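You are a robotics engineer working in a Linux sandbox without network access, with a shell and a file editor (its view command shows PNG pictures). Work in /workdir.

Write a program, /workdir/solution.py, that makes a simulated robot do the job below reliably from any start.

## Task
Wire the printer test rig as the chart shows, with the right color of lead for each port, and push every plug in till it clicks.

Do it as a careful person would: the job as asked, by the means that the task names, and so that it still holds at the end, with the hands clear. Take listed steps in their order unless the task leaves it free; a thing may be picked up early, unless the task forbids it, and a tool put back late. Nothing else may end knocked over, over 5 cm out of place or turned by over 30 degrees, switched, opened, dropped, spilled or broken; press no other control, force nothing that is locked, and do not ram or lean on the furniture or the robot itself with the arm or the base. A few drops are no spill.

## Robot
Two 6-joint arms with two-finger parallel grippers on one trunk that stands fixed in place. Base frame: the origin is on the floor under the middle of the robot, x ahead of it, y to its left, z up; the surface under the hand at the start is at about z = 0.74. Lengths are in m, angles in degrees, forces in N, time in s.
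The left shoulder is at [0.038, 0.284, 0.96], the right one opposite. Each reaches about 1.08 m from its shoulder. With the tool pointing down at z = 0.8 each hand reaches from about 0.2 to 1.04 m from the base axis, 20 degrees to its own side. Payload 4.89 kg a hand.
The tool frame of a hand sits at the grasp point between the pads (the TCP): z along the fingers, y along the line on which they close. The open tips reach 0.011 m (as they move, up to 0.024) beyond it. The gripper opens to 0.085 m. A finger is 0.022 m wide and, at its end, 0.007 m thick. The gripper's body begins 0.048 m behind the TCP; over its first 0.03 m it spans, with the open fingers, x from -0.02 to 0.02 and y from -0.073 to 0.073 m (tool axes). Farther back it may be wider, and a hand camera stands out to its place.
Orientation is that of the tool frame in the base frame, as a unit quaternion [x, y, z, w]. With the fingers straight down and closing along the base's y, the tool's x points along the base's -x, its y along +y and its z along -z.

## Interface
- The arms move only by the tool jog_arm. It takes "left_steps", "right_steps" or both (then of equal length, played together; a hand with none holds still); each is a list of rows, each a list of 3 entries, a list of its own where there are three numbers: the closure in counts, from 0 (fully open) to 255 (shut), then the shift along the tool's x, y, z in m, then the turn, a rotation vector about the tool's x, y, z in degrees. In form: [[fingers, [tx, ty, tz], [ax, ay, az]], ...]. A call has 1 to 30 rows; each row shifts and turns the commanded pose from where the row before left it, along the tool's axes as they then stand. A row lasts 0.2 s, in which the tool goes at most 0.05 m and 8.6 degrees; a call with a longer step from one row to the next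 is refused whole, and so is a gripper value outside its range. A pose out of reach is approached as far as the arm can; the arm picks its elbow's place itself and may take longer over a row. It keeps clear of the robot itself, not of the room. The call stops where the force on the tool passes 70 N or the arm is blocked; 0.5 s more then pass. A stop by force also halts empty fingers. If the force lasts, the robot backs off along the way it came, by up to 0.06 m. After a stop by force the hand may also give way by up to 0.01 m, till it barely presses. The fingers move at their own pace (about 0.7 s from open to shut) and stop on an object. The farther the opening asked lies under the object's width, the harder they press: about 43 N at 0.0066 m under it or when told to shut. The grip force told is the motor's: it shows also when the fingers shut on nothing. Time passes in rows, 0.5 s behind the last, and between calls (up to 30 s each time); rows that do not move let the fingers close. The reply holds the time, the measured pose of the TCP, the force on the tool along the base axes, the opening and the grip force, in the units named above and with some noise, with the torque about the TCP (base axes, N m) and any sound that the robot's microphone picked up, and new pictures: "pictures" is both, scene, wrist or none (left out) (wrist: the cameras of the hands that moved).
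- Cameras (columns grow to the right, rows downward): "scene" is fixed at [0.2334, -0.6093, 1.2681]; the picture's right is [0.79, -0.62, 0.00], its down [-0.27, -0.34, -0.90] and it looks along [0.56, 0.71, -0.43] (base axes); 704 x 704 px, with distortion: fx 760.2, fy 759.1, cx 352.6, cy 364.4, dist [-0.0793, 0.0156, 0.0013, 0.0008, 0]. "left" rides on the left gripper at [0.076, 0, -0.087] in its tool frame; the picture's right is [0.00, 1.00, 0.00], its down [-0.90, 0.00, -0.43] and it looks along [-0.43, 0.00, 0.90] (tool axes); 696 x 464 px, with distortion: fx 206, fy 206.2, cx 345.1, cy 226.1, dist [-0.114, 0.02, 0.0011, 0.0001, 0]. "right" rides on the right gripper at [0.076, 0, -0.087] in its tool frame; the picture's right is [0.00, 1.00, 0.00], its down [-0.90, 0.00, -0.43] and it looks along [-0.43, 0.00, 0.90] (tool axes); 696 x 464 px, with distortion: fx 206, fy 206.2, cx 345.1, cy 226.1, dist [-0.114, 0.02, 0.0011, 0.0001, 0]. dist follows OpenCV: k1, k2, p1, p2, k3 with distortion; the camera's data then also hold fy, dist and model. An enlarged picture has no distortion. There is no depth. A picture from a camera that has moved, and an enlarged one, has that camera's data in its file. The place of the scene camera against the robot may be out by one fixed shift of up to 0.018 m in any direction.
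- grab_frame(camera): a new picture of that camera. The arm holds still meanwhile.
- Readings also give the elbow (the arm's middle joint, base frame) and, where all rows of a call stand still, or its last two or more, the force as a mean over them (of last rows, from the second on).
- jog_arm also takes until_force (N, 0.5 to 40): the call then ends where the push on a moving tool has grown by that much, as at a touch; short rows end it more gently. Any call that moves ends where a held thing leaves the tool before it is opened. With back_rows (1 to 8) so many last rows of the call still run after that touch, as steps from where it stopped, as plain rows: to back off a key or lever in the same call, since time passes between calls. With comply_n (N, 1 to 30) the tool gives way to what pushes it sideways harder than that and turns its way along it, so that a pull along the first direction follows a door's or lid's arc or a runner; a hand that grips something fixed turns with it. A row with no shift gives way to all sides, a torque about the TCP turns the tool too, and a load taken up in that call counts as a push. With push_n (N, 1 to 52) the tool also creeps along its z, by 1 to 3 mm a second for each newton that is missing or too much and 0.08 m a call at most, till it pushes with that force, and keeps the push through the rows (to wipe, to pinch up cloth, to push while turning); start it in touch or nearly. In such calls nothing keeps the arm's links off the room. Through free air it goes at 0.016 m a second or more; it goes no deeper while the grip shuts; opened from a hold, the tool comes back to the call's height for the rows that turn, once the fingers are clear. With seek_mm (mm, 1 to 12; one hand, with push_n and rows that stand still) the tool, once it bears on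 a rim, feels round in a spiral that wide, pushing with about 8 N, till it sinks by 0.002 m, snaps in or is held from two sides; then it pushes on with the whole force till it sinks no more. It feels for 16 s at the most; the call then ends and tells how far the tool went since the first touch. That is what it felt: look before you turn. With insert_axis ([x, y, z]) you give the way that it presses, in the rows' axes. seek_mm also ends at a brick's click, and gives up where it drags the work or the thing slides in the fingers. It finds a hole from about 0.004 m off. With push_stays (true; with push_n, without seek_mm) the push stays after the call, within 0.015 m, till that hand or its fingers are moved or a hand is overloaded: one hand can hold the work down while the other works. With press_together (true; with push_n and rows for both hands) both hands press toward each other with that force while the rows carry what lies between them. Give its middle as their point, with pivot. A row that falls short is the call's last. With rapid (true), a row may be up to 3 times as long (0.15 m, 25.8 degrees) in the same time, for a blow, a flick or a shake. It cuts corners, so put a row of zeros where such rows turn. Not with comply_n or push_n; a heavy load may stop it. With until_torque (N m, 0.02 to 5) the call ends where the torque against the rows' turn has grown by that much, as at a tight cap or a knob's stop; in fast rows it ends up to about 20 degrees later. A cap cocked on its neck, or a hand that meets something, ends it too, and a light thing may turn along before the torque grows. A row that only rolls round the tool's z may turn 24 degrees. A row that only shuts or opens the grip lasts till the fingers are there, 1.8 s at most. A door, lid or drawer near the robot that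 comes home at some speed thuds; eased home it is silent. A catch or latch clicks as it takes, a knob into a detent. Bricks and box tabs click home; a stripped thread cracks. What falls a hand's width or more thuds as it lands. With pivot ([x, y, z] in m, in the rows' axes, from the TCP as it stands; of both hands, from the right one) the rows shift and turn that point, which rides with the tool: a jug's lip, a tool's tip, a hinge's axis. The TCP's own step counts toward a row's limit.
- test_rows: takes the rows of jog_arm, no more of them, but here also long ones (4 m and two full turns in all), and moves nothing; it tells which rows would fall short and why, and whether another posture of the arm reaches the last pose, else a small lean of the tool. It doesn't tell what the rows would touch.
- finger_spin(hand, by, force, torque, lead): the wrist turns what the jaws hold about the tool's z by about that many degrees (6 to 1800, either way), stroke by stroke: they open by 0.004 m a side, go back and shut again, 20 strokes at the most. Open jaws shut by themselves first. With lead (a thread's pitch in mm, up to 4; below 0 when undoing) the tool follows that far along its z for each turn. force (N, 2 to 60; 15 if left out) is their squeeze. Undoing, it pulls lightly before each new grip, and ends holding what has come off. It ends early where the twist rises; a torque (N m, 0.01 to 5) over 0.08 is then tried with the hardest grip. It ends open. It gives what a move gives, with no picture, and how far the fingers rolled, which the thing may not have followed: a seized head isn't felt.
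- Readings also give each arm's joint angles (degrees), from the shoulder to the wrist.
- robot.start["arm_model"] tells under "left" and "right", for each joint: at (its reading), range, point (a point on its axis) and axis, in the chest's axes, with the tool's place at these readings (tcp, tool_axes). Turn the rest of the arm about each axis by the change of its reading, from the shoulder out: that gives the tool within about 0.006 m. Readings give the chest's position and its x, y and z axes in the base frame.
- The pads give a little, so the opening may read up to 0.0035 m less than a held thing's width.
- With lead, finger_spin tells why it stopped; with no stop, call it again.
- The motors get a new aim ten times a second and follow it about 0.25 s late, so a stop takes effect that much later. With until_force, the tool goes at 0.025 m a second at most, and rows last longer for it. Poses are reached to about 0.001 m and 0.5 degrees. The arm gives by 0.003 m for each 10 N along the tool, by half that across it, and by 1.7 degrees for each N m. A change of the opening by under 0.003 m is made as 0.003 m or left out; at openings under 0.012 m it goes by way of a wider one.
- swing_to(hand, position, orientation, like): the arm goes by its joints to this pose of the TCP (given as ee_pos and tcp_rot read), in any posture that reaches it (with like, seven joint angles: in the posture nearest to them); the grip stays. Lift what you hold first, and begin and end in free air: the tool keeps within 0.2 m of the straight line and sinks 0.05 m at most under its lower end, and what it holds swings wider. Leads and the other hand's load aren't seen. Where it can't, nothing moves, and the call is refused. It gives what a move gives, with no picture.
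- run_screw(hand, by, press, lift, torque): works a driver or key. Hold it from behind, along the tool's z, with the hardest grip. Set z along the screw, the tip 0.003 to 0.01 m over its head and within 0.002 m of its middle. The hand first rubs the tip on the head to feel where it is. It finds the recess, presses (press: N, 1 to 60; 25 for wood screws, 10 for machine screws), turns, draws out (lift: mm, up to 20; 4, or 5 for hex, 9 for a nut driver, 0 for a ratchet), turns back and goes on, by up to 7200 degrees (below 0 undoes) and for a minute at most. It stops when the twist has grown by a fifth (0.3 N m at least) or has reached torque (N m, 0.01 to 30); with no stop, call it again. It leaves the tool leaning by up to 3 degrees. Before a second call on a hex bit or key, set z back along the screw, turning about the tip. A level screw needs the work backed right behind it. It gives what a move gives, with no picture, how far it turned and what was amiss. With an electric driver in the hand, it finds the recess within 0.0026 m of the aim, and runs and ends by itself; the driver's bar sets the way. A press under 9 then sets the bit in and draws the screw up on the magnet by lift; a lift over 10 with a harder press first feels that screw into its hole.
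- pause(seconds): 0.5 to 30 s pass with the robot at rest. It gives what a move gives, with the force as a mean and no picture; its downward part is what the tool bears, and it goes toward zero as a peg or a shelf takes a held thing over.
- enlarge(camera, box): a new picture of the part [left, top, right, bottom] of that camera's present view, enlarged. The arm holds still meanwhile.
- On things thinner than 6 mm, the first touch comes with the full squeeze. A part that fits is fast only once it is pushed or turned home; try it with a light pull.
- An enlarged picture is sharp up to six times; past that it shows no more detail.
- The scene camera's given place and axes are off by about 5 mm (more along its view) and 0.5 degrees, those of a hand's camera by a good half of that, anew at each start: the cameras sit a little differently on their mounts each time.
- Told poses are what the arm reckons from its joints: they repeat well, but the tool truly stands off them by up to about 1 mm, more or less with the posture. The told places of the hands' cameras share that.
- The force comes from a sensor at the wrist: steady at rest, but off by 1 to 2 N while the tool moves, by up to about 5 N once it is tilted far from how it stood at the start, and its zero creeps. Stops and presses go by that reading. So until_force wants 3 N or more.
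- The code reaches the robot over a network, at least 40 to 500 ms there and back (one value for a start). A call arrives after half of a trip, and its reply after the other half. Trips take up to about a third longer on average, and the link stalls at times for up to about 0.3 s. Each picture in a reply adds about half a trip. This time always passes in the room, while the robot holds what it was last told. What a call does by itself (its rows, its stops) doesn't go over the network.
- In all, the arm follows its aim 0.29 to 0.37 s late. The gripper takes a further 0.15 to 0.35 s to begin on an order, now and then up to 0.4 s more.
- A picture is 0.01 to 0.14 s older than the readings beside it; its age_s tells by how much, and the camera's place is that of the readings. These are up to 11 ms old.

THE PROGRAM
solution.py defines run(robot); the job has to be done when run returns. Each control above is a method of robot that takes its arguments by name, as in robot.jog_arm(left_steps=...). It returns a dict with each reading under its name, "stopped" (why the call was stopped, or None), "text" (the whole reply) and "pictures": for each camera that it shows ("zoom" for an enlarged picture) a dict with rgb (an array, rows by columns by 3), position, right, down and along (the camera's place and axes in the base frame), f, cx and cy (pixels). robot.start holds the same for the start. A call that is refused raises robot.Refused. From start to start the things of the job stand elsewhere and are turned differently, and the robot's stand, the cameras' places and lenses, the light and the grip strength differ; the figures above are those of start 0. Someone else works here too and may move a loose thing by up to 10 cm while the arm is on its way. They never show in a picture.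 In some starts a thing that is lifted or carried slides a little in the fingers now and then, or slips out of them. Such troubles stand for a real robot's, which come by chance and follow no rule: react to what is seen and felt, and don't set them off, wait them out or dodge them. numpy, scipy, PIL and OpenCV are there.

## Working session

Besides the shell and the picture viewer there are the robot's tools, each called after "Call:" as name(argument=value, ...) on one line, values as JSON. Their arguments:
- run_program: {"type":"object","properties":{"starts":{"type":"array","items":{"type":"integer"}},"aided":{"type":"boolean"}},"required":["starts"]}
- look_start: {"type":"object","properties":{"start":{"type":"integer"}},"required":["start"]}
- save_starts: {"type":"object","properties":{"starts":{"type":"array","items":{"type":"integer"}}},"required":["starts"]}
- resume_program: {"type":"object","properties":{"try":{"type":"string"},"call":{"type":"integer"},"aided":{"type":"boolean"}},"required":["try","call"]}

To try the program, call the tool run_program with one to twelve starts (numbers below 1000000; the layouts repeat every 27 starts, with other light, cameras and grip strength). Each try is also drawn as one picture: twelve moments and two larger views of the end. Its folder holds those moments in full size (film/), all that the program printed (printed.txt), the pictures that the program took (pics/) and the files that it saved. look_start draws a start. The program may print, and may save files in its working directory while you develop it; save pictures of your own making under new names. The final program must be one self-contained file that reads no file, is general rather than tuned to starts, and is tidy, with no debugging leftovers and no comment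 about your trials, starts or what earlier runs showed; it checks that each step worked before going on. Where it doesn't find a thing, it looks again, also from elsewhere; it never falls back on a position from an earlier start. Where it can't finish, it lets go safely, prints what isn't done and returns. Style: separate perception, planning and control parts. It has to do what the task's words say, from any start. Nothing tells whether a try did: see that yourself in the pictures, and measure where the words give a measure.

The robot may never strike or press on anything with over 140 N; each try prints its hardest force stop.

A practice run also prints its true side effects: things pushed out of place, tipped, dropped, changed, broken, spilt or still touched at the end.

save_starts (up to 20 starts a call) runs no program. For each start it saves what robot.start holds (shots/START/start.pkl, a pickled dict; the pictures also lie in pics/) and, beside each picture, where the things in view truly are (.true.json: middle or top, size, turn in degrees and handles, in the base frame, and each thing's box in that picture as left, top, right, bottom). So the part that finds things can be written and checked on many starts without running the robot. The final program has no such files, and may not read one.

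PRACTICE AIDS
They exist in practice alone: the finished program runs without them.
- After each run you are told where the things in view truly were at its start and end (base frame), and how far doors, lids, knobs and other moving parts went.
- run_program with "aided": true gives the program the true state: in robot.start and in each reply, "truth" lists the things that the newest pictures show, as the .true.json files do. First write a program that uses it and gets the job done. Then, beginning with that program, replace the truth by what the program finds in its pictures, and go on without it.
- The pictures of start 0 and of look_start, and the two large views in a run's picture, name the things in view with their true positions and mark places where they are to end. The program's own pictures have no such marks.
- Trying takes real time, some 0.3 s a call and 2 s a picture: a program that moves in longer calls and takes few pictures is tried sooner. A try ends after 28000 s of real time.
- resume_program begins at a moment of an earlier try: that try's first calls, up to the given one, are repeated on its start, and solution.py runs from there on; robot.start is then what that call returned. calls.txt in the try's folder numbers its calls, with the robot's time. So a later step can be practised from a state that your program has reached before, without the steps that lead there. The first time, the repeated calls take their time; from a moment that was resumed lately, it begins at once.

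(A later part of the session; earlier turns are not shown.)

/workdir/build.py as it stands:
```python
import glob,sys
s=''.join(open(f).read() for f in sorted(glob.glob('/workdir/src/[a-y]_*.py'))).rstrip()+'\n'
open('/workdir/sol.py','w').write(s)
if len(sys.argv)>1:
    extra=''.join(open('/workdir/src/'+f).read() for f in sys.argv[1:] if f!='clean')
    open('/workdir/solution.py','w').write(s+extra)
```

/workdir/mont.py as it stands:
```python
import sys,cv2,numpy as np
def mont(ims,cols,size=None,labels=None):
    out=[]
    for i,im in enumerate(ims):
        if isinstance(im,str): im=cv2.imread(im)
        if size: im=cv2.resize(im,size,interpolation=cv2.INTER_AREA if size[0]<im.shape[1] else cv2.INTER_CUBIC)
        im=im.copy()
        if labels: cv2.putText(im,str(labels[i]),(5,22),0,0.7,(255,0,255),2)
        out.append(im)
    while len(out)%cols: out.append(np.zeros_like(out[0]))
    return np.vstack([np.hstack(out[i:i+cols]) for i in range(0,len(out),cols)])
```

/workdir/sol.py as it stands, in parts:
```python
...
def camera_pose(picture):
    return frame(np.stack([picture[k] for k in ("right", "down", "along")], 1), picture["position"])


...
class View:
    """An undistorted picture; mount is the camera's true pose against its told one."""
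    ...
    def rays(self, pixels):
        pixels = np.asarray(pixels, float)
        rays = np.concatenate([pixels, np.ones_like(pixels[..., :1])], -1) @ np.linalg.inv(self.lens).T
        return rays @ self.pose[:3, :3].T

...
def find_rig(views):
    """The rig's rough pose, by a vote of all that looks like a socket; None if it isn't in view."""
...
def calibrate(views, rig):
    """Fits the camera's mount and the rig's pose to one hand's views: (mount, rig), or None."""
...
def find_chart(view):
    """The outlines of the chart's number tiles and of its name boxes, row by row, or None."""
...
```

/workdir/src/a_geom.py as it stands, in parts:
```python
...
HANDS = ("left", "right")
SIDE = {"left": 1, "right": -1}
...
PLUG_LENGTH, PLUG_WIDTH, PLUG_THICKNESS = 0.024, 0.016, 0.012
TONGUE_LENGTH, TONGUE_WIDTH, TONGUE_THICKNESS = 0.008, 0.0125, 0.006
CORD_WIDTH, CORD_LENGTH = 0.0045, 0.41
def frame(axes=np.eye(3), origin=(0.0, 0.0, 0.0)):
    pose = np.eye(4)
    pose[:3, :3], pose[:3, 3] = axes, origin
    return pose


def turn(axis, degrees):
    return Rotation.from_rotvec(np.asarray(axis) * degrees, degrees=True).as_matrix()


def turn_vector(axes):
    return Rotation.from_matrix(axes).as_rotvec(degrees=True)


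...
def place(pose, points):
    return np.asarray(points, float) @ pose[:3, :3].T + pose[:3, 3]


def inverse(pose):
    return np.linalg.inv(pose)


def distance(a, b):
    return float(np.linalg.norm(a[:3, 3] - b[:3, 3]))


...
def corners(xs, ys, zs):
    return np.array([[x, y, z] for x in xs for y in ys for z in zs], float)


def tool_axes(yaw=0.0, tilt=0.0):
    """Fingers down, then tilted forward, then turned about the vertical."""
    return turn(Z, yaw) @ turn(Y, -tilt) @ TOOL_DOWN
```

```bash
cd /workdir; df -h . | tail -1; du -sh runs/006_start0; ls runs/007_start1/pics; cat runs/007_start1/calls.txt; cat runs/007_start1/pics/*zoom.json | head -c 900; cat runs/006_start0/printed.txt | sed -n 1,45p | cut -c1-330
```

```text
/dev/vda        252G  2.0G   80G   3% /
157M	runs/006_start0
000_left.json
000_left.png
000_right.json
000_right.png
000_scene.json
000_scene.png
003_zoom.json
003_zoom.png
004_zoom.json
004_zoom.png
008_zoom.json
008_zoom.png
009_left.json
009_left.png
1 2.1 s jog_arm
2 3.3 s pause
3 3.5 s enlarge
4 3.6 s enlarge
5 5.7 s jog_arm
6 6.8 s pause
7 7.0 s enlarge
8 7.2 s grab_frame
{"position": [0.7042, 0.2199, 1.0568], "right": [-0.0001, 1.0, -0.0006], "down": [0.903, 0.0004, 0.4297], "along": [0.4297, -0.0005, -0.903], "f": 414.6, "cx": 349.6, "cy": 359.8, "age_s": 0.099}{"position": [0.7033, -0.1598, 1.057], "right": [0.0002, 1.0, -0.0002], "down": [0.9028, -0.0001, 0.4299], "along": [0.4299, -0.0003, -0.9028], "f": 414.6, "cx": 349.6, "cy": 358.8, "age_s": 0.101}{"position": [0.6258, -0.0492, 1.0173], "right": [-0.0011, 1.0, -0.0014], "down": [0.414, 0.0017, 0.9103], "along": [0.9103, 0.0004, -0.414], "f": 502.0, "cx": 260.7, "cy": 207.3, "age_s": 0.1}mv left [0.75 0.25 1.  ] err [-0.0002  0.0008 -0.0006] 0.11 t 2.5 F [0.0, -0.6, 0.2] J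 [2.9, 30.4, 0.0, 72.0, 102.4, 90.0, 2.9] 0.0853
mv right [ 0.75 -0.25  1.  ] err [0. 0. 0.] 0.0 t 2.5 F [-0.1, -0.4, 0.5] J [3.0, 30.5, 0.0, 72.0, 102.4, 90.0, 3.0] 0.0853
{'name': 'motor plug', 'centre': [0.67, 0.258, 0.746], 'size': [0.016, 0.012, 0.039], 'yaw': 0.0, 'tilt': 90, 'foot_top_z': [0.74, 0.752]} {'name': 'motor plug', 'centre': [0.67, 0.258, 0.746], 'size': [0.016, 0.012, 0.039], 'yaw': 0.0, 'tilt': 90, 'foot_top_z': [0.74, 0.752]}
mv left [0.67   0.2473 0.8657] err [-0.0001  0.0008 -0.0002] 0.26 t 6.4 F [1.5, 0.0, 1.0] J [18.3, 39.2, 0.0, 85.4, 107.2, 132.2, -64.7] 0.0248
mv left [0.67   0.2473 0.7857] err [ 0.0001  0.0006 -0.0002] 0.17 t 7.7 F [1.0, -0.4, 0.6] J [18.4, 46.1, 0.0, 87.2, 115.8, 132.3, -64.9] 0.0248
  sync left [ 0.      0.0006 -0.0001] [-0.21  0.08  0.09]
mv left [0.67   0.2473 0.7657] err [-0.0004  0.0001 -0.0003] 0.43 t 10.4 F [0.7, -0.1, 1.3] J [18.4, 48.0, 0.0, 87.0, 117.1, 132.2, -64.2] 0.0248
grip 255 0.016 42.4
mv left [0.67   0.2373 0.8057] err [ 0.0002 -0.0001 -0.0006] 0.43 t 13.1 F [1.4, -0.5, 0.8] J [19.2, 44.9, 0.0, 85.4, 111.6, 131.9, -63.2] 0.016
mv left [0.67   0.2073 0.8457] err [ 0.0006 -0.0002  0.0006] 0.2 t 15.2 F [0.4, -0.1, -0.4] J [7.2, 31.1, 0.0, 95.9, 127.0, 89.9, -82.6] 0.016
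{'name': 'motor plug', 'centre': [0.673, -0.189, 0.746], 'size': [0.016, 0.012, 0.039], 'yaw': -180.0, 'tilt': 90, 'foot_top_z': [0.74, 0.752]} {'name': 'motor plug', 'centre': [0.673, -0.206, 0.746], 'size': [0.016, 0.012, 0.039], 'yaw': 179.0, 'tilt': 90, 'foot_top_z': [0.74, 0.752]}
mv right [ 0.6732 -0.1953  0.8657] err [ 0.0004  0.0002 -0.0001] 0.29 t 19.1 F [-1.4, -0.6, -0.4] J [22.1, 42.9, 0.0, 77.3, 98.6, 130.4, -58.9] 0.0248
mv right [ 0.6732 -0.1953  0.7857] err [ 0.     -0.0002  0.0004] 0.31 t 20.4 F [-1.6, 0.1, 0.0] J [22.1, 49.1, 0.0, 79.4, 106.9, 130.3, -58.8] 0.0248
  sync right [ 0.     -0.0002 -0.    ] [-0.19 -0.21 -0.03]
mv right [ 0.6732 -0.1953  0.7657] err [ 0.     -0.0003  0.0002] 0.26 t 23.0 F [-1.1, -0.1, -0.4] J [22.2, 50.8, 0.0, 79.8, 109.1, 130.7, -58.5] 0.0248
grip 255 0.016 42.9
mv right [ 0.6734 -0.1853  0.8057] err [0.0001 0.0002 0.0006] 0.23 t 25.5 F [-1.5, -1.0, -1.5] J [23.0, 47.9, 0.0, 78.0, 103.8, 130.4, -57.6] 0.016
mv right [ 0.6739 -0.1553  0.8457] err [-0.0006  0.0004  0.0003] 0.37 t 27.6 F [0.1, -0.6, 0.1] J [11.9, 33.5, 0.0, 91.9, 125.6, 90.3, -78.2] 0.016
mv left [0.72 0.06 0.98] err [ 0.0006  0.0003 -0.0001] 0.26 t 30.8 F [0.9, -0.8, -1.0] J [18.3, 37.1, 0.0, 64.1, 100.9, 89.9, -26.8] 0.016
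mv right [ 0.72 -0.24  0.98] err [-0.0003  0.0009 -0.0001] 0.26 t 30.8 F [0.7, 0.5, 0.2] J [4.1, 27.5, 0.0, 79.5, 107.0, 90.3, -41.0] 0.016
mv left [0.76  0.035 0.98 ] err [0.0008 0.001  0.0001] 0.26 t 34.3 F [-0.6, 0.1, -0.6] J [24.2, 35.2, 0.0, 89.6, 167.1, 107.0, 17.6] 0.016
mv right [ 0.76  -0.215  0.98 ] err [-0.0007  0.0009  0.0004] 0.36 t 34.3 F [2.1, 0.4, 2.1] J [7.6, 26.1, 0.0, 105.6, 176.5, 95.4, 5.1] 0.016
mv left [0.8749 0.04   0.9292] err [ 0.0009  0.0011 -0.0005] 0.12 t 36.6 F [-0.2, -0.4, -0.2] J [20.2, 50.2, 0.0, 70.6, 163.9, 104.2, 14.5] 0.016
mv right [ 0.85 -0.21  0.95] err [0.0001 0.0008 0.0011] 0.41 t 36.6 F [2.0, 0.4, 2.1] J [7.0, 38.0, 0.0, 90.4, 173.1, 94.9, 4.6] 0.016
mv left [0.8749 0.04   0.8232] err [ 0.0007  0.0009 -0.0001] 0.12 t 38.9 F [-0.8, -0.4, -1.4] J [20.2, 58.9, 0.0, 71.4, 173.5, 104.3, 14.5] 0.016
  sync left [ 0.0007  0.001  -0.0003] [-0.11 -0.03  0.04]
mv left [0.8749 0.04   0.8212] err [-0.0001  0.0001 -0.0003] 0.12 t 41.0 F [0.4, 0.3, -0.7] J [20.3, 59.1, 0.0, 71.4, 173.6, 104.3, 14.6] 0.016
SEEK 9.5 [-0.0012 -0.0007  0.0006] [-1.3, -0.3, 2.2] [-0.04, -0.05, -0.05] stopped in row 1 (left hand): it sank and bears again, or is held from two sides; the commanded pose is now the measured one ['the left tool went since the first touch: [-0.001, -0.0007, -0.0071]', 'heard: snap', 'stopped in row 1 (left hand): it sank and
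  sync left [-0.0012 -0.0007 -0.0114] [-0.94 -2.8  -0.48]
[-0.4, -0.3, 1.8]
grip 180 0.0252 0.0
  sync left [ 0.0001 -0.0004 -0.0006] [0. 0. 0.]
mv left [0.8368 0.0381 0.8428] err [0.0006 0.0006 0.    ] 0.1 t 55.9 F [-0.8, -0.1, -0.5] J [21.9, 54.6, 0.0, 79.4, 179.5, 107.0, 15.7] 0.0252
mv left [0.7238 0.0389 0.9592] err [0.0006 0.0003 0.0001] 0.1 t 57.8 F [-0.4, 0.2, -1.4] J [25.9, 34.3, 0.0, 97.2, 176.0, 109.8, 18.6] 0.0252
mv left [0.65 0.35 1.  ] err [0.0009 0.0003 0.0015] 0.1 t 60.6 F [-0.5, 0.3, -1.4] J [-8.6, 8.8, 0.0, 129.0, 185.4, 84.5, -5.3] 0.0252
mv right [ 0.8573 -0.22    0.9272] err [0.     0.001  0.0014] 0.41 t 61.7 F [2.4, 1.5, 2.6] J [6.1, 40.3, 0.0, 90.3, 175.5, 94.3, 3.9] 0.016
mv right [ 0.8573 -0.22    0.8412] err [-0.0003  0.0007  0.0009] 0.41 t 63.6 F [2.2, 1.2, 2.3] J [6.0, 48.6, 0.0, 91.0, 184.5, 94.3, 3.9] 0.016
  sync right [-0.0003  0.0007  0.001 ] [ 0.08 -0.03 -0.41]
mv right [ 0.8573 -0.22    0.8392] err [-0.0001 -0.0006  0.    ] 0.41 t 65.6 F [2.5, 0.5, 2.2] J [5.9, 48.8, 0.0, 91.1, 184.8, 94.2, 3.8] 0.016
SEEK 4.700000000000003 [-0.0022 -0.0002 -0.0004] [-0.6, 2.4, 4.1] [-0.08, 0.47, -0.14] stopped in row 1 (right hand): it sank and bears again, or is held from two sides; the commanded pose is now the measured one ['the right tool went since the first touch: [-0.0018, 0.0003, -0.0084]', 'heard: snap', 'stopped in row 1 (right han
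  sync right [-0.0022 -0.0002 -0.0124] [-0.21 -4.18  0.09]
[0.0, 2.2, 4.1]
grip 180 0.0248 0.1
  sync right [ 0.0009 -0.0008 -0.0008] [ 0.1  -0.   -0.05]
mv right [ 0.8182 -0.2211  0.8587] err [-0.001   0.0005  0.0004] 0.11 t 75.7 F [2.5, 1.4, 1.7] J [6.3, 44.9, 0.0, 99.7, 193.7, 94.6, 4.2] 0.0248
```

```bash
cd /workdir && sed -i 's/TONGUE_THICKNESS = 0.008, 0.0125, 0.006/TONGUE_THICKNESS = 0.009, 0.0125, 0.006/' src/a_geom.py && cat > src/m_arms.py <<'EOF'

# ----------------------------------------------------------------------------
# Control: arms and cameras
# ----------------------------------------------------------------------------

ROW_TIME, MOST_ROWS = 0.2, 30
OPEN, HALF_OPEN, AJAR, SHUT = 0, 100, 180, 255


class Trouble(Exception):
    """A step did not work out as planned."""


class Arms:
    """Moves the hands through poses; aim is where each hand was last told to be."""

    def __init__(self, robot):
        self.robot, self.reading = robot, robot.start
        self.aim = {hand: self.pose(hand) for hand in HANDS}
        self.closure = dict.fromkeys(HANDS, OPEN)

    def pose(self, hand):
        return frame(Rotation.from_quat(self.reading[hand + "_tcp_rot"]).as_matrix(), self.reading[hand + "_ee_pos"])

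    def force(self, hand):
        return np.array(self.reading[hand + "_wrist_force"])

    def opening(self, hand):
        return self.reading[hand + "_opening"]

    def heard_click(self):
        return any(word in str(self.reading.get("heard")) for word in ("snap", "click"))

    def settle(self, *hands):
        """Lets the arms come to rest, and takes the measured poses of these hands as their aims."""
        self.reading = self.robot.pause(seconds=0.5)
        for hand in hands:
            self.aim[hand] = self.pose(hand)

    def rows(self, legs, speed):
        """Rows that take the hands through legs, each a {hand: pose}, and the poses they end in."""
        at = {hand: self.aim[hand] for leg in legs for hand in leg}
        rows = {hand: [] for hand in at}
        for leg in legs:
            ways = {hand: inverse(at[hand]) @ leg.get(hand, at[hand]) for hand in at}
            count = max(max(np.linalg.norm(way[:3, 3]) / (speed * ROW_TIME),
                            np.linalg.norm(turn_vector(way[:3, :3])) / min(8.0, 60 * speed), 1)
                        for way in ways.values())
            count = int(np.ceil(count))
            for hand, way in ways.items():
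                spin = turn_vector(way[:3, :3]) / count
                rows[hand] += [[self.closure[hand], (turn(spin, -done) @ way[:3, 3] / count).tolist(), spin.tolist()]
                               for done in range(count)]
            at.update(leg)
        return rows, at

    def play(self, legs, speed, **options):
        """Plays the legs; False if the robot stopped on the way."""
        rows, ends = self.rows(legs, speed)
        self.aim.update(ends)
        for first in range(0, len(next(iter(rows.values()))), MOST_ROWS):
            steps = {hand + "_steps": some[first:first + MOST_ROWS] for hand, some in rows.items()}
            self.reading = self.robot.jog_arm(**steps, **options)
            if self.reading["stopped"]:
                return False
        return True

    def move(self, *legs, speed=0.2):
        """A move through free air, which has to arrive."""
        hands = {hand for leg in legs for hand in leg}
        if not self.play(legs, speed) or any(distance(self.pose(hand), self.aim[hand]) > 0.015 for hand in hands):
            stopped = self.reading["stopped"]
            self.settle(*hands)
            raise Trouble(f"a move did not arrive ({stopped or 'it fell short'})")

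    def feel(self, hand, goal, force, speed=0.025):
        """Moves towards a pose until the push has grown by a force; True if it has."""
        return not self.play([{hand: goal}], speed, until_force=force)

    def grip(self, hand, closure):
        self.closure[hand] = closure
        self.reading = self.robot.jog_arm(**{hand + "_steps": [[closure, [0, 0, 0], [0, 0, 0]]]})


class Eyes:
    """Takes enlarged pictures with the hand cameras."""

    def __init__(self, arms):
        self.arms = arms
        self.whole = {hand: arms.robot.start["pictures"][hand] for hand in HANDS}
        self.seat = {hand: inverse(arms.pose(hand)) @ camera_pose(self.whole[hand]) for hand in HANDS}
        self.mount = {hand: np.eye(4) for hand in HANDS}

    def pose_to_see(self, hand, point, axes, away):
        """The tool pose from which the camera sees a point well clear of the fingers."""
        seat = self.seat[hand]
        sight = seat[:3, :3] @ turn(X, 15) @ Z
        return frame(axes, point - axes @ (seat[:3, 3] + away * sight))

    def look(self, hand, points):
        """A view that takes in these points as far as the camera covers them."""
        whole = self.whole[hand]
        local = place(inverse(self.arms.pose(hand) @ self.seat[hand]), points)
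        local[:, 2] = np.maximum(local[:, 2], 0.45 * np.linalg.norm(local, axis=1))
        lens = np.array([[whole["f"], 0, whole["cx"]], [0, whole["f"], whole["cy"]], [0, 0, 1.0]])
        pixels = cv2.projectPoints(local, np.zeros(3), np.zeros(3), lens, np.array(whole.get("dist", [0.0] * 5)))[0]
        size = np.array(whole["rgb"].shape[1::-1])
        half = np.clip(np.ptp(pixels[:, 0], axis=0) / 2, size / 12, (size - 1) / 2)
        middle = np.clip((pixels[:, 0].min(0) + pixels[:, 0].max(0)) / 2, half, size - 1 - half)
        box = [int(value) for value in (*(middle - half), *(middle + half))]
        return View(self.arms.robot.enlarge(camera=hand, box=box)["pictures"]["zoom"], self.mount[hand])

EOF
cat > src/z_dev.py <<'EOF'

import json as _json, sys as _sys, time as _time, traceback as _tb
_log=open('log.jsonl','w')
def _enc(o):
    return np.round(o,5).tolist() if isinstance(o,np.ndarray) else (float(o) if isinstance(o,(np.floating,np.integer,np.bool_)) else str(o))
def note(**k): _log.write(_json.dumps(k,default=_enc)+'\n'); _log.flush()
class _Rec:
    def __init__(s,r):
        s._r=r; s.start=r.start; s.Refused=r.Refused; s.n=0; s.t=_time.process_time()
        note(n=0,truth=r.start.get('truth'))
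    def __getattr__(s,name):
        f=getattr(s._r,name)
        def g(**k):
            st=[]; fr=_sys._getframe(1)
            while fr and fr.f_code.co_name!='run':
                if not fr.f_code.co_name.startswith(('<','_')): st.append(fr.f_code.co_name)
                fr=fr.f_back
            cpu=_time.process_time()-s.t; s.n+=1
            try: rep=f(**k)
            except s.Refused as e:
                note(n=s.n,call=name,refused=str(e)); raise
            s.t=_time.process_time()
            note(n=s.n,call=name,by='<'.join(st),cpu=round(cpu,2),args={a:(len(v) if a.endswith('steps') else v) for a,v in k.items()},
                 **{a:v for a,v in rep.items() if a not in ('pictures','text','chest position','chest axes')},
                 text=[l for l in rep['text'].split('\n') if not l.startswith(('left','right','chest','time'))][:6])
            return rep
        return g
def _trace(*names):
    for nm in names:
        def w(f,nm):
            def g(*a,**k):
                r=f(*a,**k); note(fn=nm,out=r); return r
            return g
        if nm in globals(): globals()[nm]=w(globals()[nm],nm)
_run=run
def run(robot): _run(_Rec(robot))
EOF
cat > src/z_survey.py <<'EOF'

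def run(robot):
    arms=Arms(robot); eyes=Eyes(arms)
    arms.move({h:frame(tool_axes(),(0.76,0.2*SIDE[h],1.02)) for h in HANDS}); arms.settle()
    views=[eyes.look(h,corners((0.62,0.98),(0.2*SIDE[h]-0.25,0.2*SIDE[h]+0.25),(0.76,))) for h in HANDS]
    rig=find_rig(views); note(rig=rig)
    vs={h:[v] for h,v in zip(HANDS,views)}
    for h in HANDS:
        for a,b in ((-0.03,0.29),(0.24,0.56)):
            eyes.look(h,corners((rig[0,3]-0.3,rig[0,3]-0.04),(SIDE[h]*a+0.02,SIDE[h]*b+0.02),(0.74,)))
    mid={'left':0.115,'right':-0.165}
    for yaw,tilt in ((35,15),(0,35),(-35,15),(0,10)):
        arms.move({h:eyes.pose_to_see(h,place(rig,(-0.01,mid[h],0.055)),tool_axes(yaw,tilt),0.21) for h in HANDS}); arms.settle()
        for h in HANDS:
            vs[h].append(eyes.look(h,place(rig,corners((-0.06,0.015),(mid[h]-0.135,mid[h]+0.135),(0.012,0.066)))))
    out={h:calibrate(vs[h],rig) for h in HANDS}; note(cal=out)
    arms.move({h:frame(tool_axes(0,60),place(rig,(-0.1,0.14*SIDE[h],0.30))) for h in HANDS}); arms.settle()
    for h in HANDS:
        v=eyes.look(h,place(rig,[[x,y,z] for x,z in ((0.05,0.0),(0.2,0.27)) for y in (-0.3,0.3)]))
        f=find_chart(v)
        if f:
            px=np.concatenate(f[0]+f[1]); lo,hi=px.min(0)-12,px.max(0)+12
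            eyes.look(h,v.pose[:3,3]+0.3*v.rays(corners((lo[0],hi[0]),(lo[1],hi[1]),(0,))[:,:2]))
        print(h,bool(f),end=' ')
EOF
python build.py z_survey.py z_dev.py; python -c "import solution"
```

```text
(no output)
```

Call:
run_program(starts=[0,1,2,3,4,5,6,7,8,9,10,11], aided=true)

```text
start 0: the program ran to its end; ended at 21 s after 28 calls; force stops 0; side effects: none; picture: runs/008_start0/film.png
truly, at the start (base frame, m): motor lead middle [0.734, -0.03, 0.743]; motor plug middle [0.733, 0.193, 0.746], turned 1.0 degrees; motor plug middle [0.738, -0.254, 0.746], turned -177.0 degrees; motor lead middle [0.785, -0.058, 0.743]; motor plug middle [0.772, 0.164, 0.746], turned 3.0 degrees; motor plug middle [0.814, -0.279, 0.746], turned -174.0 degrees; motor lead middle [0.672, 0.035, 0.743]; motor plug middle [0.67, 0.258, 0.746], turned 0.0 degrees; motor plug middle [0.673, -0.189, 0.746], turned -180.0 degrees; motor lead middle [0.817, -0.008, 0.743]; motor plug middle [0.806, 0.214, 0.746], turned 5.0 degrees; motor plug middle [0.779, -0.224, 0.746], turned 156.0 degrees; motor lead middle [0.747, 0.041, 0.743]; motor plug middle [0.747, 0.264, 0.746], turned 0.0 degrees; motor plug middle [0.747, -0.183, 0.746], turned -179.0 degrees; servo middle [0.762, -0.36, 0.749], turned -84.0 degrees
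truly, at the end (base frame, m): motor lead middle [0.734, -0.03, 0.743]; motor plug middle [0.733, 0.193, 0.746], turned 1.0 degrees; motor plug middle [0.738, -0.254, 0.746], turned -177.0 degrees; motor lead middle [0.785, -0.058, 0.743]; motor plug middle [0.772, 0.164, 0.746], turned 3.0 degrees; motor plug middle [0.814, -0.279, 0.746], turned -174.0 degrees; motor lead middle [0.672, 0.035, 0.743]; motor plug middle [0.67, 0.258, 0.746], turned 0.0 degrees; motor plug middle [0.673, -0.189, 0.746], turned -180.0 degrees; motor lead middle [0.817, -0.008, 0.743]; motor plug middle [0.806, 0.214, 0.746], turned 5.0 degrees; motor plug middle [0.779, -0.224, 0.746], turned 156.0 degrees; motor lead middle [0.747, 0.041, 0.743]; motor plug middle [0.747, 0.264, 0.746], turned 0.0 degrees; motor plug middle [0.747, -0.183, 0.746], turned -179.0 degrees; knurled nut middle [0.79, 0.38, 0.747], turned -90.0 degrees
left False right False

start 1: the program ran to its end; ended at 22 s after 28 calls; force stops 0; side effects: none; picture: runs/008_start1/film.png
truly, at the start (base frame, m): motor lead middle [0.664, 0.022, 0.743]; motor plug middle [0.671, 0.245, 0.746], turned 0.0 degrees; motor plug middle [0.642, -0.201, 0.746], turned 172.0 degrees; motor lead middle [0.719, 0.006, 0.743]; motor plug middle [0.723, 0.229, 0.746], turned -1.0 degrees; motor plug middle [0.715, -0.218, 0.746], turned 179.0 degrees; motor lead middle [0.63, 0.138, 0.743]; motor plug middle [0.617, 0.361, 0.746], turned 3.0 degrees; motor plug middle [0.64, -0.085, 0.746], turned 180.0 degrees; motor lead middle [0.753, 0.036, 0.743]; motor plug middle [0.757, 0.259, 0.746], turned -1.0 degrees; motor plug middle [0.748, -0.188, 0.746], turned 179.0 degrees; motor lead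 middle [0.685, 0.16, 0.743]; motor plug middle [0.68, 0.383, 0.746], turned 1.0 degrees; motor plug middle [0.689, -0.063, 0.746], turned -179.0 degrees; servo middle [0.712, -0.31, 0.749], turned -84.0 degrees
truly, at the end (base frame, m): motor lead middle [0.664, 0.022, 0.743]; motor plug middle [0.671, 0.245, 0.746], turned 0.0 degrees; motor plug middle [0.642, -0.201, 0.746], turned 172.0 degrees; motor lead middle [0.719, 0.006, 0.743]; motor plug middle [0.723, 0.229, 0.746], turned -1.0 degrees; motor plug middle [0.715, -0.218, 0.746], turned 179.0 degrees; motor lead middle [0.63, 0.138, 0.743]; motor plug middle [0.617, 0.361, 0.746], turned 3.0 degrees; motor plug middle [0.64, -0.085, 0.746], turned 180.0 degrees; motor lead middle [0.753, 0.036, 0.743]; motor plug middle [0.757, 0.259, 0.746], turned -1.0 degrees; motor plug middle [0.748, -0.188, 0.746], turned 179.0 degrees; motor lead middle [0.685, 0.16, 0.743]; motor plug middle [0.68, 0.383, 0.746], turned 1.0 degrees; motor plug middle [0.689, -0.063, 0.746], turned -179.0 degrees; knurled nut middle [0.74, 0.43, 0.747], turned -90.0 degrees
left False right False

start 2: the program ran to its end; ended at 31 s after 28 calls; force stops 0; side effects: none; picture: runs/008_start2/film.png
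truly, at the start (base frame, m): motor lead middle [0.652, -0.073, 0.744]; motor plug middle [0.686, 0.143, 0.746], turned -17.0 degrees; motor plug middle [0.677, -0.292, 0.746], turned -167.0 degrees; motor lead middle [0.731, -0.046, 0.743]; motor plug middle [0.731, 0.177, 0.746], turned 0.0 degrees; motor plug middle [0.731, -0.27, 0.746], turned 180.0 degrees; motor lead middle [0.634, -0.078, 0.743]; motor plug middle [0.629, 0.145, 0.746], turned 1.0 degrees; motor plug middle [0.64, -0.301, 0.746], turned -179.0 degrees; motor lead middle [0.762, -0.01, 0.743]; motor plug middle [0.762, 0.213, 0.746], turned 0.0 degrees; motor plug middle [0.762, -0.234, 0.746], turned 180.0 degrees; motor lead middle [0.685, -0.012, 0.743]; motor plug middle [0.669, 0.21, 0.746], turned 1.0 degrees; motor plug middle [0.694, -0.235, 0.746], turned 180.0 degrees; servo middle [0.712, -0.41, 0.749], turned -84.0 degrees
truly, at the end (base frame, m): motor lead middle [0.652, -0.073, 0.744]; motor plug middle [0.686, 0.143, 0.746], turned -17.0 degrees; motor plug middle [0.677, -0.292, 0.746], turned -167.0 degrees; motor lead middle [0.731, -0.046, 0.743]; motor plug middle [0.731, 0.177, 0.746], turned 0.0 degrees; motor plug middle [0.731, -0.27, 0.746], turned 180.0 degrees; motor lead middle [0.634, -0.078, 0.743]; motor plug middle [0.629, 0.145, 0.746], turned 1.0 degrees; motor plug middle [0.64, -0.301, 0.746], turned -179.0 degrees; motor lead middle [0.762, -0.01, 0.743]; motor plug middle [0.762, 0.213, 0.746], turned 0.0 degrees; motor plug middle [0.762, -0.234, 0.746], turned 180.0 degrees; motor lead middle [0.685, -0.012, 0.743]; motor plug middle [0.669, 0.21, 0.746], turned 1.0 degrees; motor plug middle [0.694, -0.235, 0.746], turned 180.0 degrees; wiring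 chart middle [1.014, 0.059, 0.873], turned -89.0 degrees
left False right False

start 3: the program ran to its end; ended at 21 s after 28 calls; force stops 0; side effects: none; picture: runs/008_start3/film.png
truly, at the start (base frame, m): motor lead middle [0.703, -0.084, 0.743]; motor plug middle [0.709, 0.139, 0.746], turned -2.0 degrees; motor plug middle [0.695, -0.308, 0.746], turned 178.0 degrees; motor lead middle [0.778, -0.07, 0.743]; motor plug middle [0.792, 0.153, 0.746], turned -5.0 degrees; motor plug middle [0.767, -0.294, 0.746], turned 177.0 degrees; motor lead middle [0.7, -0.007, 0.744]; motor plug middle [0.695, 0.216, 0.746], turned 0.0 degrees; motor plug middle [0.746, -0.222, 0.746], turned -154.0 degrees; motor lead middle [0.819, 0.039, 0.743]; motor plug middle [0.836, 0.262, 0.746], turned -4.0 degrees; motor plug middle [0.802, -0.184, 0.746], turned 176.0 degrees; motor lead middle [0.765, 0.039, 0.743]; motor plug middle [0.783, 0.261, 0.746], turned -12.0 degrees; motor plug middle [0.755, -0.184, 0.746], turned 176.0 degrees; servo middle [0.762, -0.41, 0.749], turned -84.0 degrees
truly, at the end (base frame, m): motor lead middle [0.703, -0.084, 0.743]; motor plug middle [0.709, 0.139, 0.746], turned -2.0 degrees; motor plug middle [0.695, -0.308, 0.746], turned 178.0 degrees; motor lead middle [0.778, -0.07, 0.743]; motor plug middle [0.792, 0.153, 0.746], turned -5.0 degrees; motor plug middle [0.767, -0.294, 0.746], turned 177.0 degrees; motor lead middle [0.7, -0.007, 0.744]; motor plug middle [0.695, 0.216, 0.746], turned 0.0 degrees; motor plug middle [0.746, -0.222, 0.746], turned -154.0 degrees; motor lead middle [0.819, 0.039, 0.743]; motor plug middle [0.836, 0.262, 0.746], turned -4.0 degrees; motor plug middle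 [0.802, -0.184, 0.746], turned 176.0 degrees; motor lead middle [0.765, 0.039, 0.743]; motor plug middle [0.783, 0.261, 0.746], turned -12.0 degrees; motor plug middle [0.755, -0.184, 0.746], turned 176.0 degrees; knurled nut middle [0.79, 0.33, 0.747], turned -90.0 degrees
left False right False

start 4: the program ran to its end; ended at 25 s after 28 calls; force stops 0; side effects: none; picture: runs/008_start4/film.png
truly, at the start (base frame, m): motor lead middle [0.707, 0.047, 0.743]; motor plug middle [0.676, 0.262, 0.746], turned -8.0 degrees; motor plug middle [0.751, -0.168, 0.746], turned 179.0 degrees; motor lead middle [0.709, 0.054, 0.744]; motor plug middle [0.741, 0.274, 0.746], turned -7.0 degrees; motor plug middle [0.689, -0.168, 0.746], turned 179.0 degrees; motor lead middle [0.657, 0.132, 0.743]; motor plug middle [0.662, 0.355, 0.746], turned -2.0 degrees; motor plug middle [0.651, -0.092, 0.746], turned 179.0 degrees; motor lead middle [0.762, 0.121, 0.743]; motor plug middle [0.762, 0.344, 0.746], turned 0.0 degrees; motor plug middle [0.761, -0.103, 0.746], turned -180.0 degrees; motor lead middle [0.7, 0.211, 0.743]; motor plug middle [0.697, 0.434, 0.746], turned 2.0 degrees; motor plug middle [0.689, -0.011, 0.746], turned -178.0 degrees; servo middle [0.712, -0.26, 0.749], turned -84.0 degrees
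truly, at the end (base frame, m): motor lead middle [0.707, 0.047, 0.743]; motor plug middle [0.676, 0.262, 0.746], turned -8.0 degrees; motor plug middle [0.751, -0.168, 0.746], turned 179.0 degrees; motor lead middle [0.709, 0.054, 0.744]; motor plug middle [0.741, 0.274, 0.746], turned -7.0 degrees; motor plug middle [0.689, -0.168, 0.746], turned 179.0 degrees; motor lead middle [0.657, 0.132, 0.743]; motor plug middle [0.662, 0.355, 0.746], turned -2.0 degrees; motor plug middle [0.651, -0.092, 0.746], turned 179.0 degrees; motor lead middle [0.762, 0.121, 0.743]; motor plug middle [0.762, 0.344, 0.746], turned 0.0 degrees; motor plug middle [0.761, -0.103, 0.746], turned -180.0 degrees; motor lead middle [0.7, 0.211, 0.743]; motor plug middle [0.697, 0.434, 0.746], turned 2.0 degrees; motor plug middle [0.689, -0.011, 0.746], turned -178.0 degrees; knurled nut middle [0.74, 0.48, 0.747], turned -90.0 degrees
left False right False

start 5: the program ran to its end; ended at 25 s after 28 calls; force stops 0; side effects: none; picture: runs/008_start5/film.png
truly, at the start (base frame, m): motor lead middle [0.702, -0.106, 0.743]; motor plug middle [0.669, 0.111, 0.746], turned -7.0 degrees; motor plug middle [0.751, -0.322, 0.746], turned -173.0 degrees; motor lead middle [0.718, -0.079, 0.743]; motor plug middle [0.729, 0.144, 0.746], turned -2.0 degrees; motor plug middle [0.701, -0.301, 0.746], turned 180.0 degrees; motor lead middle [0.652, 0.064, 0.743]; motor plug middle [0.656, 0.287, 0.746], turned -1.0 degrees; motor plug middle [0.647, -0.16, 0.746], turned 179.0 degrees; motor lead middle [0.756, -0.027, 0.743]; motor plug middle [0.758, 0.196, 0.746], turned -1.0 degrees; motor plug middle [0.753, -0.251, 0.746], turned 180.0 degrees; motor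 lead middle [0.702, 0.043, 0.744]; motor plug middle [0.715, 0.266, 0.746], turned -5.0 degrees; motor plug middle [0.679, -0.179, 0.746], turned 175.0 degrees; servo middle [0.712, -0.41, 0.749], turned -84.0 degrees
truly, at the end (base frame, m): motor lead middle [0.702, -0.106, 0.743]; motor plug middle [0.669, 0.111, 0.746], turned -7.0 degrees; motor plug middle [0.751, -0.322, 0.746], turned -173.0 degrees; motor lead middle [0.718, -0.079, 0.743]; motor plug middle [0.729, 0.144, 0.746], turned -2.0 degrees; motor plug middle [0.701, -0.301, 0.746], turned 180.0 degrees; motor lead middle [0.652, 0.064, 0.743]; motor plug middle [0.656, 0.287, 0.746], turned -1.0 degrees; motor plug middle [0.647, -0.16, 0.746], turned 179.0 degrees; motor lead middle [0.756, -0.027, 0.743]; motor plug middle [0.758, 0.196, 0.746], turned -1.0 degrees; motor plug middle [0.753, -0.251, 0.746], turned 180.0 degrees; motor lead middle [0.702, 0.043, 0.744]; motor plug middle [0.715, 0.266, 0.746], turned -5.0 degrees; motor plug middle [0.679, -0.179, 0.746], turned 175.0 degrees; knurled nut middle [0.74, 0.33, 0.747], turned -90.0 degrees
left False right False

start 6: the program ran to its end; ended at 22 s after 28 calls; force stops 0; side effects: none; picture: runs/008_start6/film.png
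truly, at the start (base frame, m): motor lead middle [0.685, -0.015, 0.743]; motor plug middle [0.679, 0.209, 0.746], turned 1.0 degrees; motor plug middle [0.691, -0.238, 0.746], turned -179.0 degrees; motor lead middle [0.73, 0.004, 0.743]; motor plug middle [0.721, 0.227, 0.746], turned 5.0 degrees; motor plug middle [0.731, -0.22, 0.746], turned 180.0 degrees; motor lead middle [0.628, 0.072, 0.743]; motor plug middle [0.616, 0.295, 0.746], turned 3.0 degrees; motor plug middle [0.64, -0.152, 0.746], turned -177.0 degrees; motor lead middle [0.748, 0.06, 0.743]; motor plug middle [0.739, 0.283, 0.746], turned 8.0 degrees; motor plug middle [0.756, -0.163, 0.746], turned -178.0 degrees; motor lead middle [0.695, 0.135, 0.743]; motor plug middle [0.686, 0.359, 0.746], turned 2.0 degrees; motor plug middle [0.703, -0.088, 0.746], turned -178.0 degrees; servo middle [0.712, -0.36, 0.749], turned -84.0 degrees
truly, at the end (base frame, m): motor lead middle [0.685, -0.015, 0.743]; motor plug middle [0.679, 0.209, 0.746], turned 1.0 degrees; motor plug middle [0.691, -0.238, 0.746], turned -179.0 degrees; motor lead middle [0.73, 0.004, 0.743]; motor plug middle [0.721, 0.227, 0.746], turned 5.0 degrees; motor plug middle [0.731, -0.22, 0.746], turned 180.0 degrees; motor lead middle [0.628, 0.072, 0.743]; motor plug middle [0.616, 0.295, 0.746], turned 3.0 degrees; motor plug middle [0.64, -0.152, 0.746], turned -177.0 degrees; motor lead middle [0.748, 0.06, 0.743]; motor plug middle [0.739, 0.283, 0.746], turned 8.0 degrees; motor plug middle [0.756, -0.163, 0.746], turned -178.0 degrees; motor lead middle [0.695, 0.135, 0.743]; motor plug middle [0.686, 0.359, 0.746], turned 2.0 degrees; motor plug middle [0.703, -0.088, 0.746], turned -178.0 degrees; knurled nut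 middle [0.74, 0.38, 0.747], turned -90.0 degrees
left False right False

start 7: the program ran to its end; ended at 23 s after 28 calls; force stops 0; side effects: none; picture: runs/008_start7/film.png
truly, at the start (base frame, m): motor lead middle [0.67, -0.015, 0.743]; motor plug middle [0.678, 0.208, 0.746], turned -2.0 degrees; motor plug middle [0.661, -0.239, 0.746], turned 178.0 degrees; motor lead middle [0.731, 0.054, 0.743]; motor plug middle [0.731, 0.277, 0.746], turned 0.0 degrees; motor plug middle [0.731, -0.17, 0.746], turned 180.0 degrees; motor lead middle [0.647, 0.094, 0.743]; motor plug middle [0.656, 0.317, 0.746], turned -3.0 degrees; motor plug middle [0.637, -0.129, 0.746], turned 177.0 degrees; motor lead middle [0.749, 0.113, 0.743]; motor plug middle [0.741, 0.336, 0.746], turned 2.0 degrees; motor plug middle [0.755, -0.11, 0.746], turned -178.0 degrees; motor lead middle [0.708, 0.121, 0.743]; motor plug middle [0.706, 0.345, 0.746], turned 1.0 degrees; motor plug middle [0.71, -0.102, 0.746], turned -179.0 degrees; knurled nut middle [0.74, 0.43, 0.747], turned -90.0 degrees
truly, at the end (base frame, m): motor lead middle [0.67, -0.015, 0.743]; motor plug middle [0.678, 0.208, 0.746], turned -2.0 degrees; motor plug middle [0.661, -0.239, 0.746], turned 178.0 degrees; motor lead middle [0.731, 0.054, 0.743]; motor plug middle [0.731, 0.277, 0.746], turned 0.0 degrees; motor plug middle [0.731, -0.17, 0.746], turned 180.0 degrees; motor lead middle [0.647, 0.094, 0.743]; motor plug middle [0.656, 0.317, 0.746], turned -3.0 degrees; motor plug middle [0.637, -0.129, 0.746], turned 177.0 degrees; motor lead middle [0.749, 0.113, 0.743]; motor plug middle [0.741, 0.336, 0.746], turned 2.0 degrees; motor plug middle [0.755,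 -0.11, 0.746], turned -178.0 degrees; motor lead middle [0.708, 0.121, 0.743]; motor plug middle [0.706, 0.345, 0.746], turned 1.0 degrees; motor plug middle [0.71, -0.102, 0.746], turned -179.0 degrees; knurled nut middle [0.74, 0.43, 0.747], turned -90.0 degrees
left False right False

start 8: the program ran to its end; ended at 21 s after 28 calls; force stops 0; side effects: none; picture: runs/008_start8/film.png
truly, at the start (base frame, m): motor lead middle [0.719, -0.143, 0.743]; motor plug middle [0.722, 0.081, 0.746], turned -1.0 degrees; motor plug middle [0.716, -0.366, 0.746], turned 179.0 degrees; motor lead middle [0.781, -0.096, 0.743]; motor plug middle [0.781, 0.127, 0.746], turned 0.0 degrees; motor plug middle [0.781, -0.32, 0.746], turned 180.0 degrees; motor lead middle [0.685, -0.082, 0.743]; motor plug middle [0.686, 0.141, 0.746], turned -1.0 degrees; motor plug middle [0.682, -0.306, 0.746], turned 179.0 degrees; motor lead middle [0.812, -0.06, 0.743]; motor plug middle [0.812, 0.163, 0.746], turned 0.0 degrees; motor plug middle [0.812, -0.284, 0.746], turned 180.0 degrees; motor lead middle [0.744, -0.012, 0.743]; motor plug middle [0.752, 0.211, 0.746], turned -2.0 degrees; motor plug middle [0.736, -0.235, 0.746], turned 178.0 degrees; servo middle [0.762, -0.46, 0.749], turned -84.0 degrees
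truly, at the end (base frame, m): motor lead middle [0.719, -0.143, 0.743]; motor plug middle [0.722, 0.081, 0.746], turned -1.0 degrees; motor plug middle [0.716, -0.366, 0.746], turned 179.0 degrees; motor lead middle [0.781, -0.096, 0.743]; motor plug middle [0.781, 0.127, 0.746], turned 0.0 degrees; motor plug middle [0.781, -0.32, 0.746], turned 180.0 degrees; motor lead middle [0.685, -0.082, 0.743]; motor plug middle [0.686, 0.141, 0.746], turned -1.0 degrees; motor plug middle [0.682, -0.306, 0.746], turned 179.0 degrees; motor lead middle [0.812, -0.06, 0.743]; motor plug middle [0.812, 0.163, 0.746], turned 0.0 degrees; motor plug middle [0.812, -0.284, 0.746], turned 180.0 degrees; motor lead middle [0.744, -0.012, 0.743]; motor plug middle [0.752, 0.211, 0.746], turned -2.0 degrees; motor plug middle [0.736, -0.235, 0.746], turned 178.0 degrees; knurled nut middle [0.79, 0.28, 0.747], turned -90.0 degrees
left False right False

start 9: the program ran to its end; ended at 23 s after 28 calls; force stops 0; side effects: none; picture: runs/008_start9/film.png
truly, at the start (base frame, m): motor lead middle [0.719, 0.033, 0.743]; motor plug middle [0.727, 0.256, 0.746], turned -2.0 degrees; motor plug middle [0.71, -0.191, 0.746], turned 178.0 degrees; motor lead middle [0.793, 0.028, 0.743]; motor plug middle [0.782, 0.251, 0.746], turned 3.0 degrees; motor plug middle [0.806, -0.195, 0.746], turned -174.0 degrees; motor lead middle [0.682, 0.004, 0.743]; motor plug middle [0.686, 0.228, 0.746], turned -1.0 degrees; motor plug middle [0.677, -0.219, 0.746], turned 179.0 degrees; motor lead middle [0.812, 0.09, 0.743]; motor plug middle [0.812, 0.313, 0.746], turned 0.0 degrees; motor plug middle [0.812, -0.134, 0.746], turned -180.0 degrees; motor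 lead middle [0.743, 0.118, 0.743]; motor plug middle [0.738, 0.341, 0.746], turned 1.0 degrees; motor plug middle [0.748, -0.106, 0.746], turned -179.0 degrees; knurled nut middle [0.79, 0.43, 0.747], turned -90.0 degrees
truly, at the end (base frame, m): motor lead middle [0.719, 0.033, 0.743]; motor plug middle [0.727, 0.256, 0.746], turned -2.0 degrees; motor plug middle [0.71, -0.191, 0.746], turned 178.0 degrees; motor lead middle [0.793, 0.028, 0.743]; motor plug middle [0.782, 0.251, 0.746], turned 3.0 degrees; motor plug middle [0.806, -0.195, 0.746], turned -174.0 degrees; motor lead middle [0.682, 0.004, 0.743]; motor plug middle [0.686, 0.228, 0.746], turned -1.0 degrees; motor plug middle [0.677, -0.219, 0.746], turned 179.0 degrees; motor lead middle [0.812, 0.09, 0.743]; motor plug middle [0.812, 0.313, 0.746], turned 0.0 degrees; motor plug middle [0.812, -0.134, 0.746], turned -180.0 degrees; motor lead middle [0.743, 0.118, 0.743]; motor plug middle [0.738, 0.341, 0.746], turned 1.0 degrees; motor plug middle [0.748, -0.106, 0.746], turned -179.0 degrees; knurled nut middle [0.79, 0.43, 0.747], turned -90.0 degrees
left False right False

start 10: the program ran to its end; ended at 23 s after 28 calls; force stops 0; side effects: none; picture: runs/008_start10/film.png
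truly, at the start (base frame, m): motor lead middle [0.66, -0.011, 0.743]; motor plug middle [0.67, 0.212, 0.746], turned -4.0 degrees; motor plug middle [0.653, -0.235, 0.746], turned 178.0 degrees; motor lead middle [0.731, 0.054, 0.743]; motor plug middle [0.731, 0.277, 0.746], turned 0.0 degrees; motor plug middle [0.731, -0.17, 0.746], turned 180.0 degrees; motor lead middle [0.655, 0.151, 0.743]; motor plug middle [0.673, 0.374, 0.746], turned -5.0 degrees; motor plug middle [0.64, -0.071, 0.746], turned 176.0 degrees; motor lead middle [0.762, 0.09, 0.743]; motor plug middle [0.762, 0.313, 0.746], turned 0.0 degrees; motor plug middle [0.762, -0.134, 0.746], turned 180.0 degrees; motor lead middle [0.697, 0.084, 0.743]; motor plug middle [0.694, 0.308, 0.746], turned 1.0 degrees; motor plug middle [0.698, -0.139, 0.746], turned -179.0 degrees; knurled nut middle [0.74, 0.43, 0.747], turned -90.0 degrees
truly, at the end (base frame, m): motor lead middle [0.66, -0.011, 0.743]; motor plug middle [0.67, 0.212, 0.746], turned -4.0 degrees; motor plug middle [0.653, -0.235, 0.746], turned 178.0 degrees; motor lead middle [0.731, 0.054, 0.743]; motor plug middle [0.731, 0.277, 0.746], turned 0.0 degrees; motor plug middle [0.731, -0.17, 0.746], turned 180.0 degrees; motor lead middle [0.655, 0.151, 0.743]; motor plug middle [0.673, 0.374, 0.746], turned -5.0 degrees; motor plug middle [0.64, -0.071, 0.746], turned 176.0 degrees; motor lead middle [0.762, 0.09, 0.743]; motor plug middle [0.762, 0.313, 0.746], turned 0.0 degrees; motor plug middle [0.762, -0.134, 0.746], turned 180.0 degrees; motor lead middle [0.697, 0.084, 0.743]; motor plug middle [0.694, 0.308, 0.746], turned 1.0 degrees; motor plug middle [0.698, -0.139, 0.746], turned -179.0 degrees; wiring chart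 middle [1.012, 0.14, 0.873], turned -90.0 degrees
left False right False

start 11: the program ran to its end; ended at 22 s after 28 calls; force stops 0; side effects: none; picture: runs/008_start11/film.png
truly, at the start (base frame, m): motor lead middle [0.721, 0.118, 0.743]; motor plug middle [0.731, 0.341, 0.746], turned -2.0 degrees; motor plug middle [0.711, -0.105, 0.746], turned 177.0 degrees; motor lead middle [0.762, -0.029, 0.743]; motor plug middle [0.774, 0.193, 0.746], turned 0.0 degrees; motor plug middle [0.733, -0.251, 0.746], turned 175.0 degrees; motor lead middle [0.704, 0.049, 0.743]; motor plug middle [0.71, 0.272, 0.746], turned -2.0 degrees; motor plug middle [0.696, -0.174, 0.746], turned 178.0 degrees; motor lead middle [0.797, 0.056, 0.743]; motor plug middle [0.791, 0.279, 0.746], turned 3.0 degrees; motor plug middle [0.798, -0.168, 0.746], turned -179.0 degrees; motor lead middle [0.752, 0.04, 0.743]; motor plug middle [0.75, 0.263, 0.746], turned 0.0 degrees; motor plug middle [0.767, -0.183, 0.746], turned -169.0 degrees; knurled nut middle [0.79, 0.38, 0.747], turned -90.0 degrees
truly, at the end (base frame, m): motor lead middle [0.721, 0.118, 0.743]; motor plug middle [0.731, 0.341, 0.746], turned -2.0 degrees; motor plug middle [0.711, -0.105, 0.746], turned 177.0 degrees; motor lead middle [0.762, -0.029, 0.743]; motor plug middle [0.774, 0.193, 0.746], turned 0.0 degrees; motor plug middle [0.733, -0.251, 0.746], turned 175.0 degrees; motor lead middle [0.704, 0.049, 0.743]; motor plug middle [0.71, 0.272, 0.746], turned -2.0 degrees; motor plug middle [0.696, -0.174, 0.746], turned 178.0 degrees; motor lead middle [0.797, 0.056, 0.743]; motor plug middle [0.791, 0.279, 0.746], turned 3.0 degrees; motor plug middle [0.798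, -0.168, 0.746], turned -179.0 degrees; motor lead middle [0.752, 0.04, 0.743]; motor plug middle [0.75, 0.263, 0.746], turned 0.0 degrees; motor plug middle [0.767, -0.183, 0.746], turned -169.0 degrees; knurled nut middle [0.79, 0.38, 0.747], turned -90.0 degrees
left False right False
```

```bash
cd /workdir; cat > dv.py <<'EOF'
import json,cv2,numpy as np,glob
from mont import mont
np.set_printoptions(precision=4,suppress=True,linewidth=200)
def log(d): return [json.loads(l) for l in open(f'/workdir/runs/{d}/log.jsonl')]
def pic(d,n,name='zoom'):
    b=f'/workdir/runs/{d}/pics/{n:03d}_{name}'
    p={k:(np.array(v) if isinstance(v,list) else v) for k,v in json.load(open(b+'.json')).items()}
    p['rgb']=cv2.imread(b+'.png')[:,:,::-1].copy(); return p
def zooms(d,by=''): return [e for e in log(d) if e.get('call')=='enlarge' and by in e.get('by','')]
def show(ims,cols,size=None,labels=None,name='a'):
    cv2.imwrite(f'/workdir/v/{name}.png',mont([np.ascontiguousarray(i[:,:,::-1]) if i.ndim==3 else cv2.cvtColor(i,cv2.COLOR_GRAY2BGR) for i in ims],cols,size,labels))
EOF
python -c "
from dv import *
d='008_start2'
z=zooms(d); print([(e['n'],e['args'],pic(d,e['n'])['rgb'].shape) for e in z])
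show([pic(d,e['n'])['rgb'] for e in z],4,(480,320),[e['n'] for e in z])
for k in range(12):
    c=[e for e in log(f'008_start{k}') if 'cal' in e][0]['cal']
    print(k,*[None if c[h] is None else (np.array(c[h][0])[:3,3]*1e3).round(1).tolist()+[np.array(c[h][1])[:3,3].round(4).tolist(),round(np.degrees(c[h][1][1][0]),2)] for h in c])
"
```

```text
Traceback (most recent call last):
  File "<string>", line 4, in <module>
    z=zooms(d); print([(e['n'],e['args'],pic(d,e['n'])['rgb'].shape) for e in z])
                                         ~~~^^^^^^^^^^
  File "/workdir/dv.py", line 7, in pic
    p={k:(np.array(v) if isinstance(v,list) else v) for k,v in json.load(open(b+'.json')).items()}
                                                                         ~~~~^^^^^^^^^^^
FileNotFoundError: [Errno 2] No such file or directory: '/workdir/runs/008_start2/pics/006_zoom.json'
```

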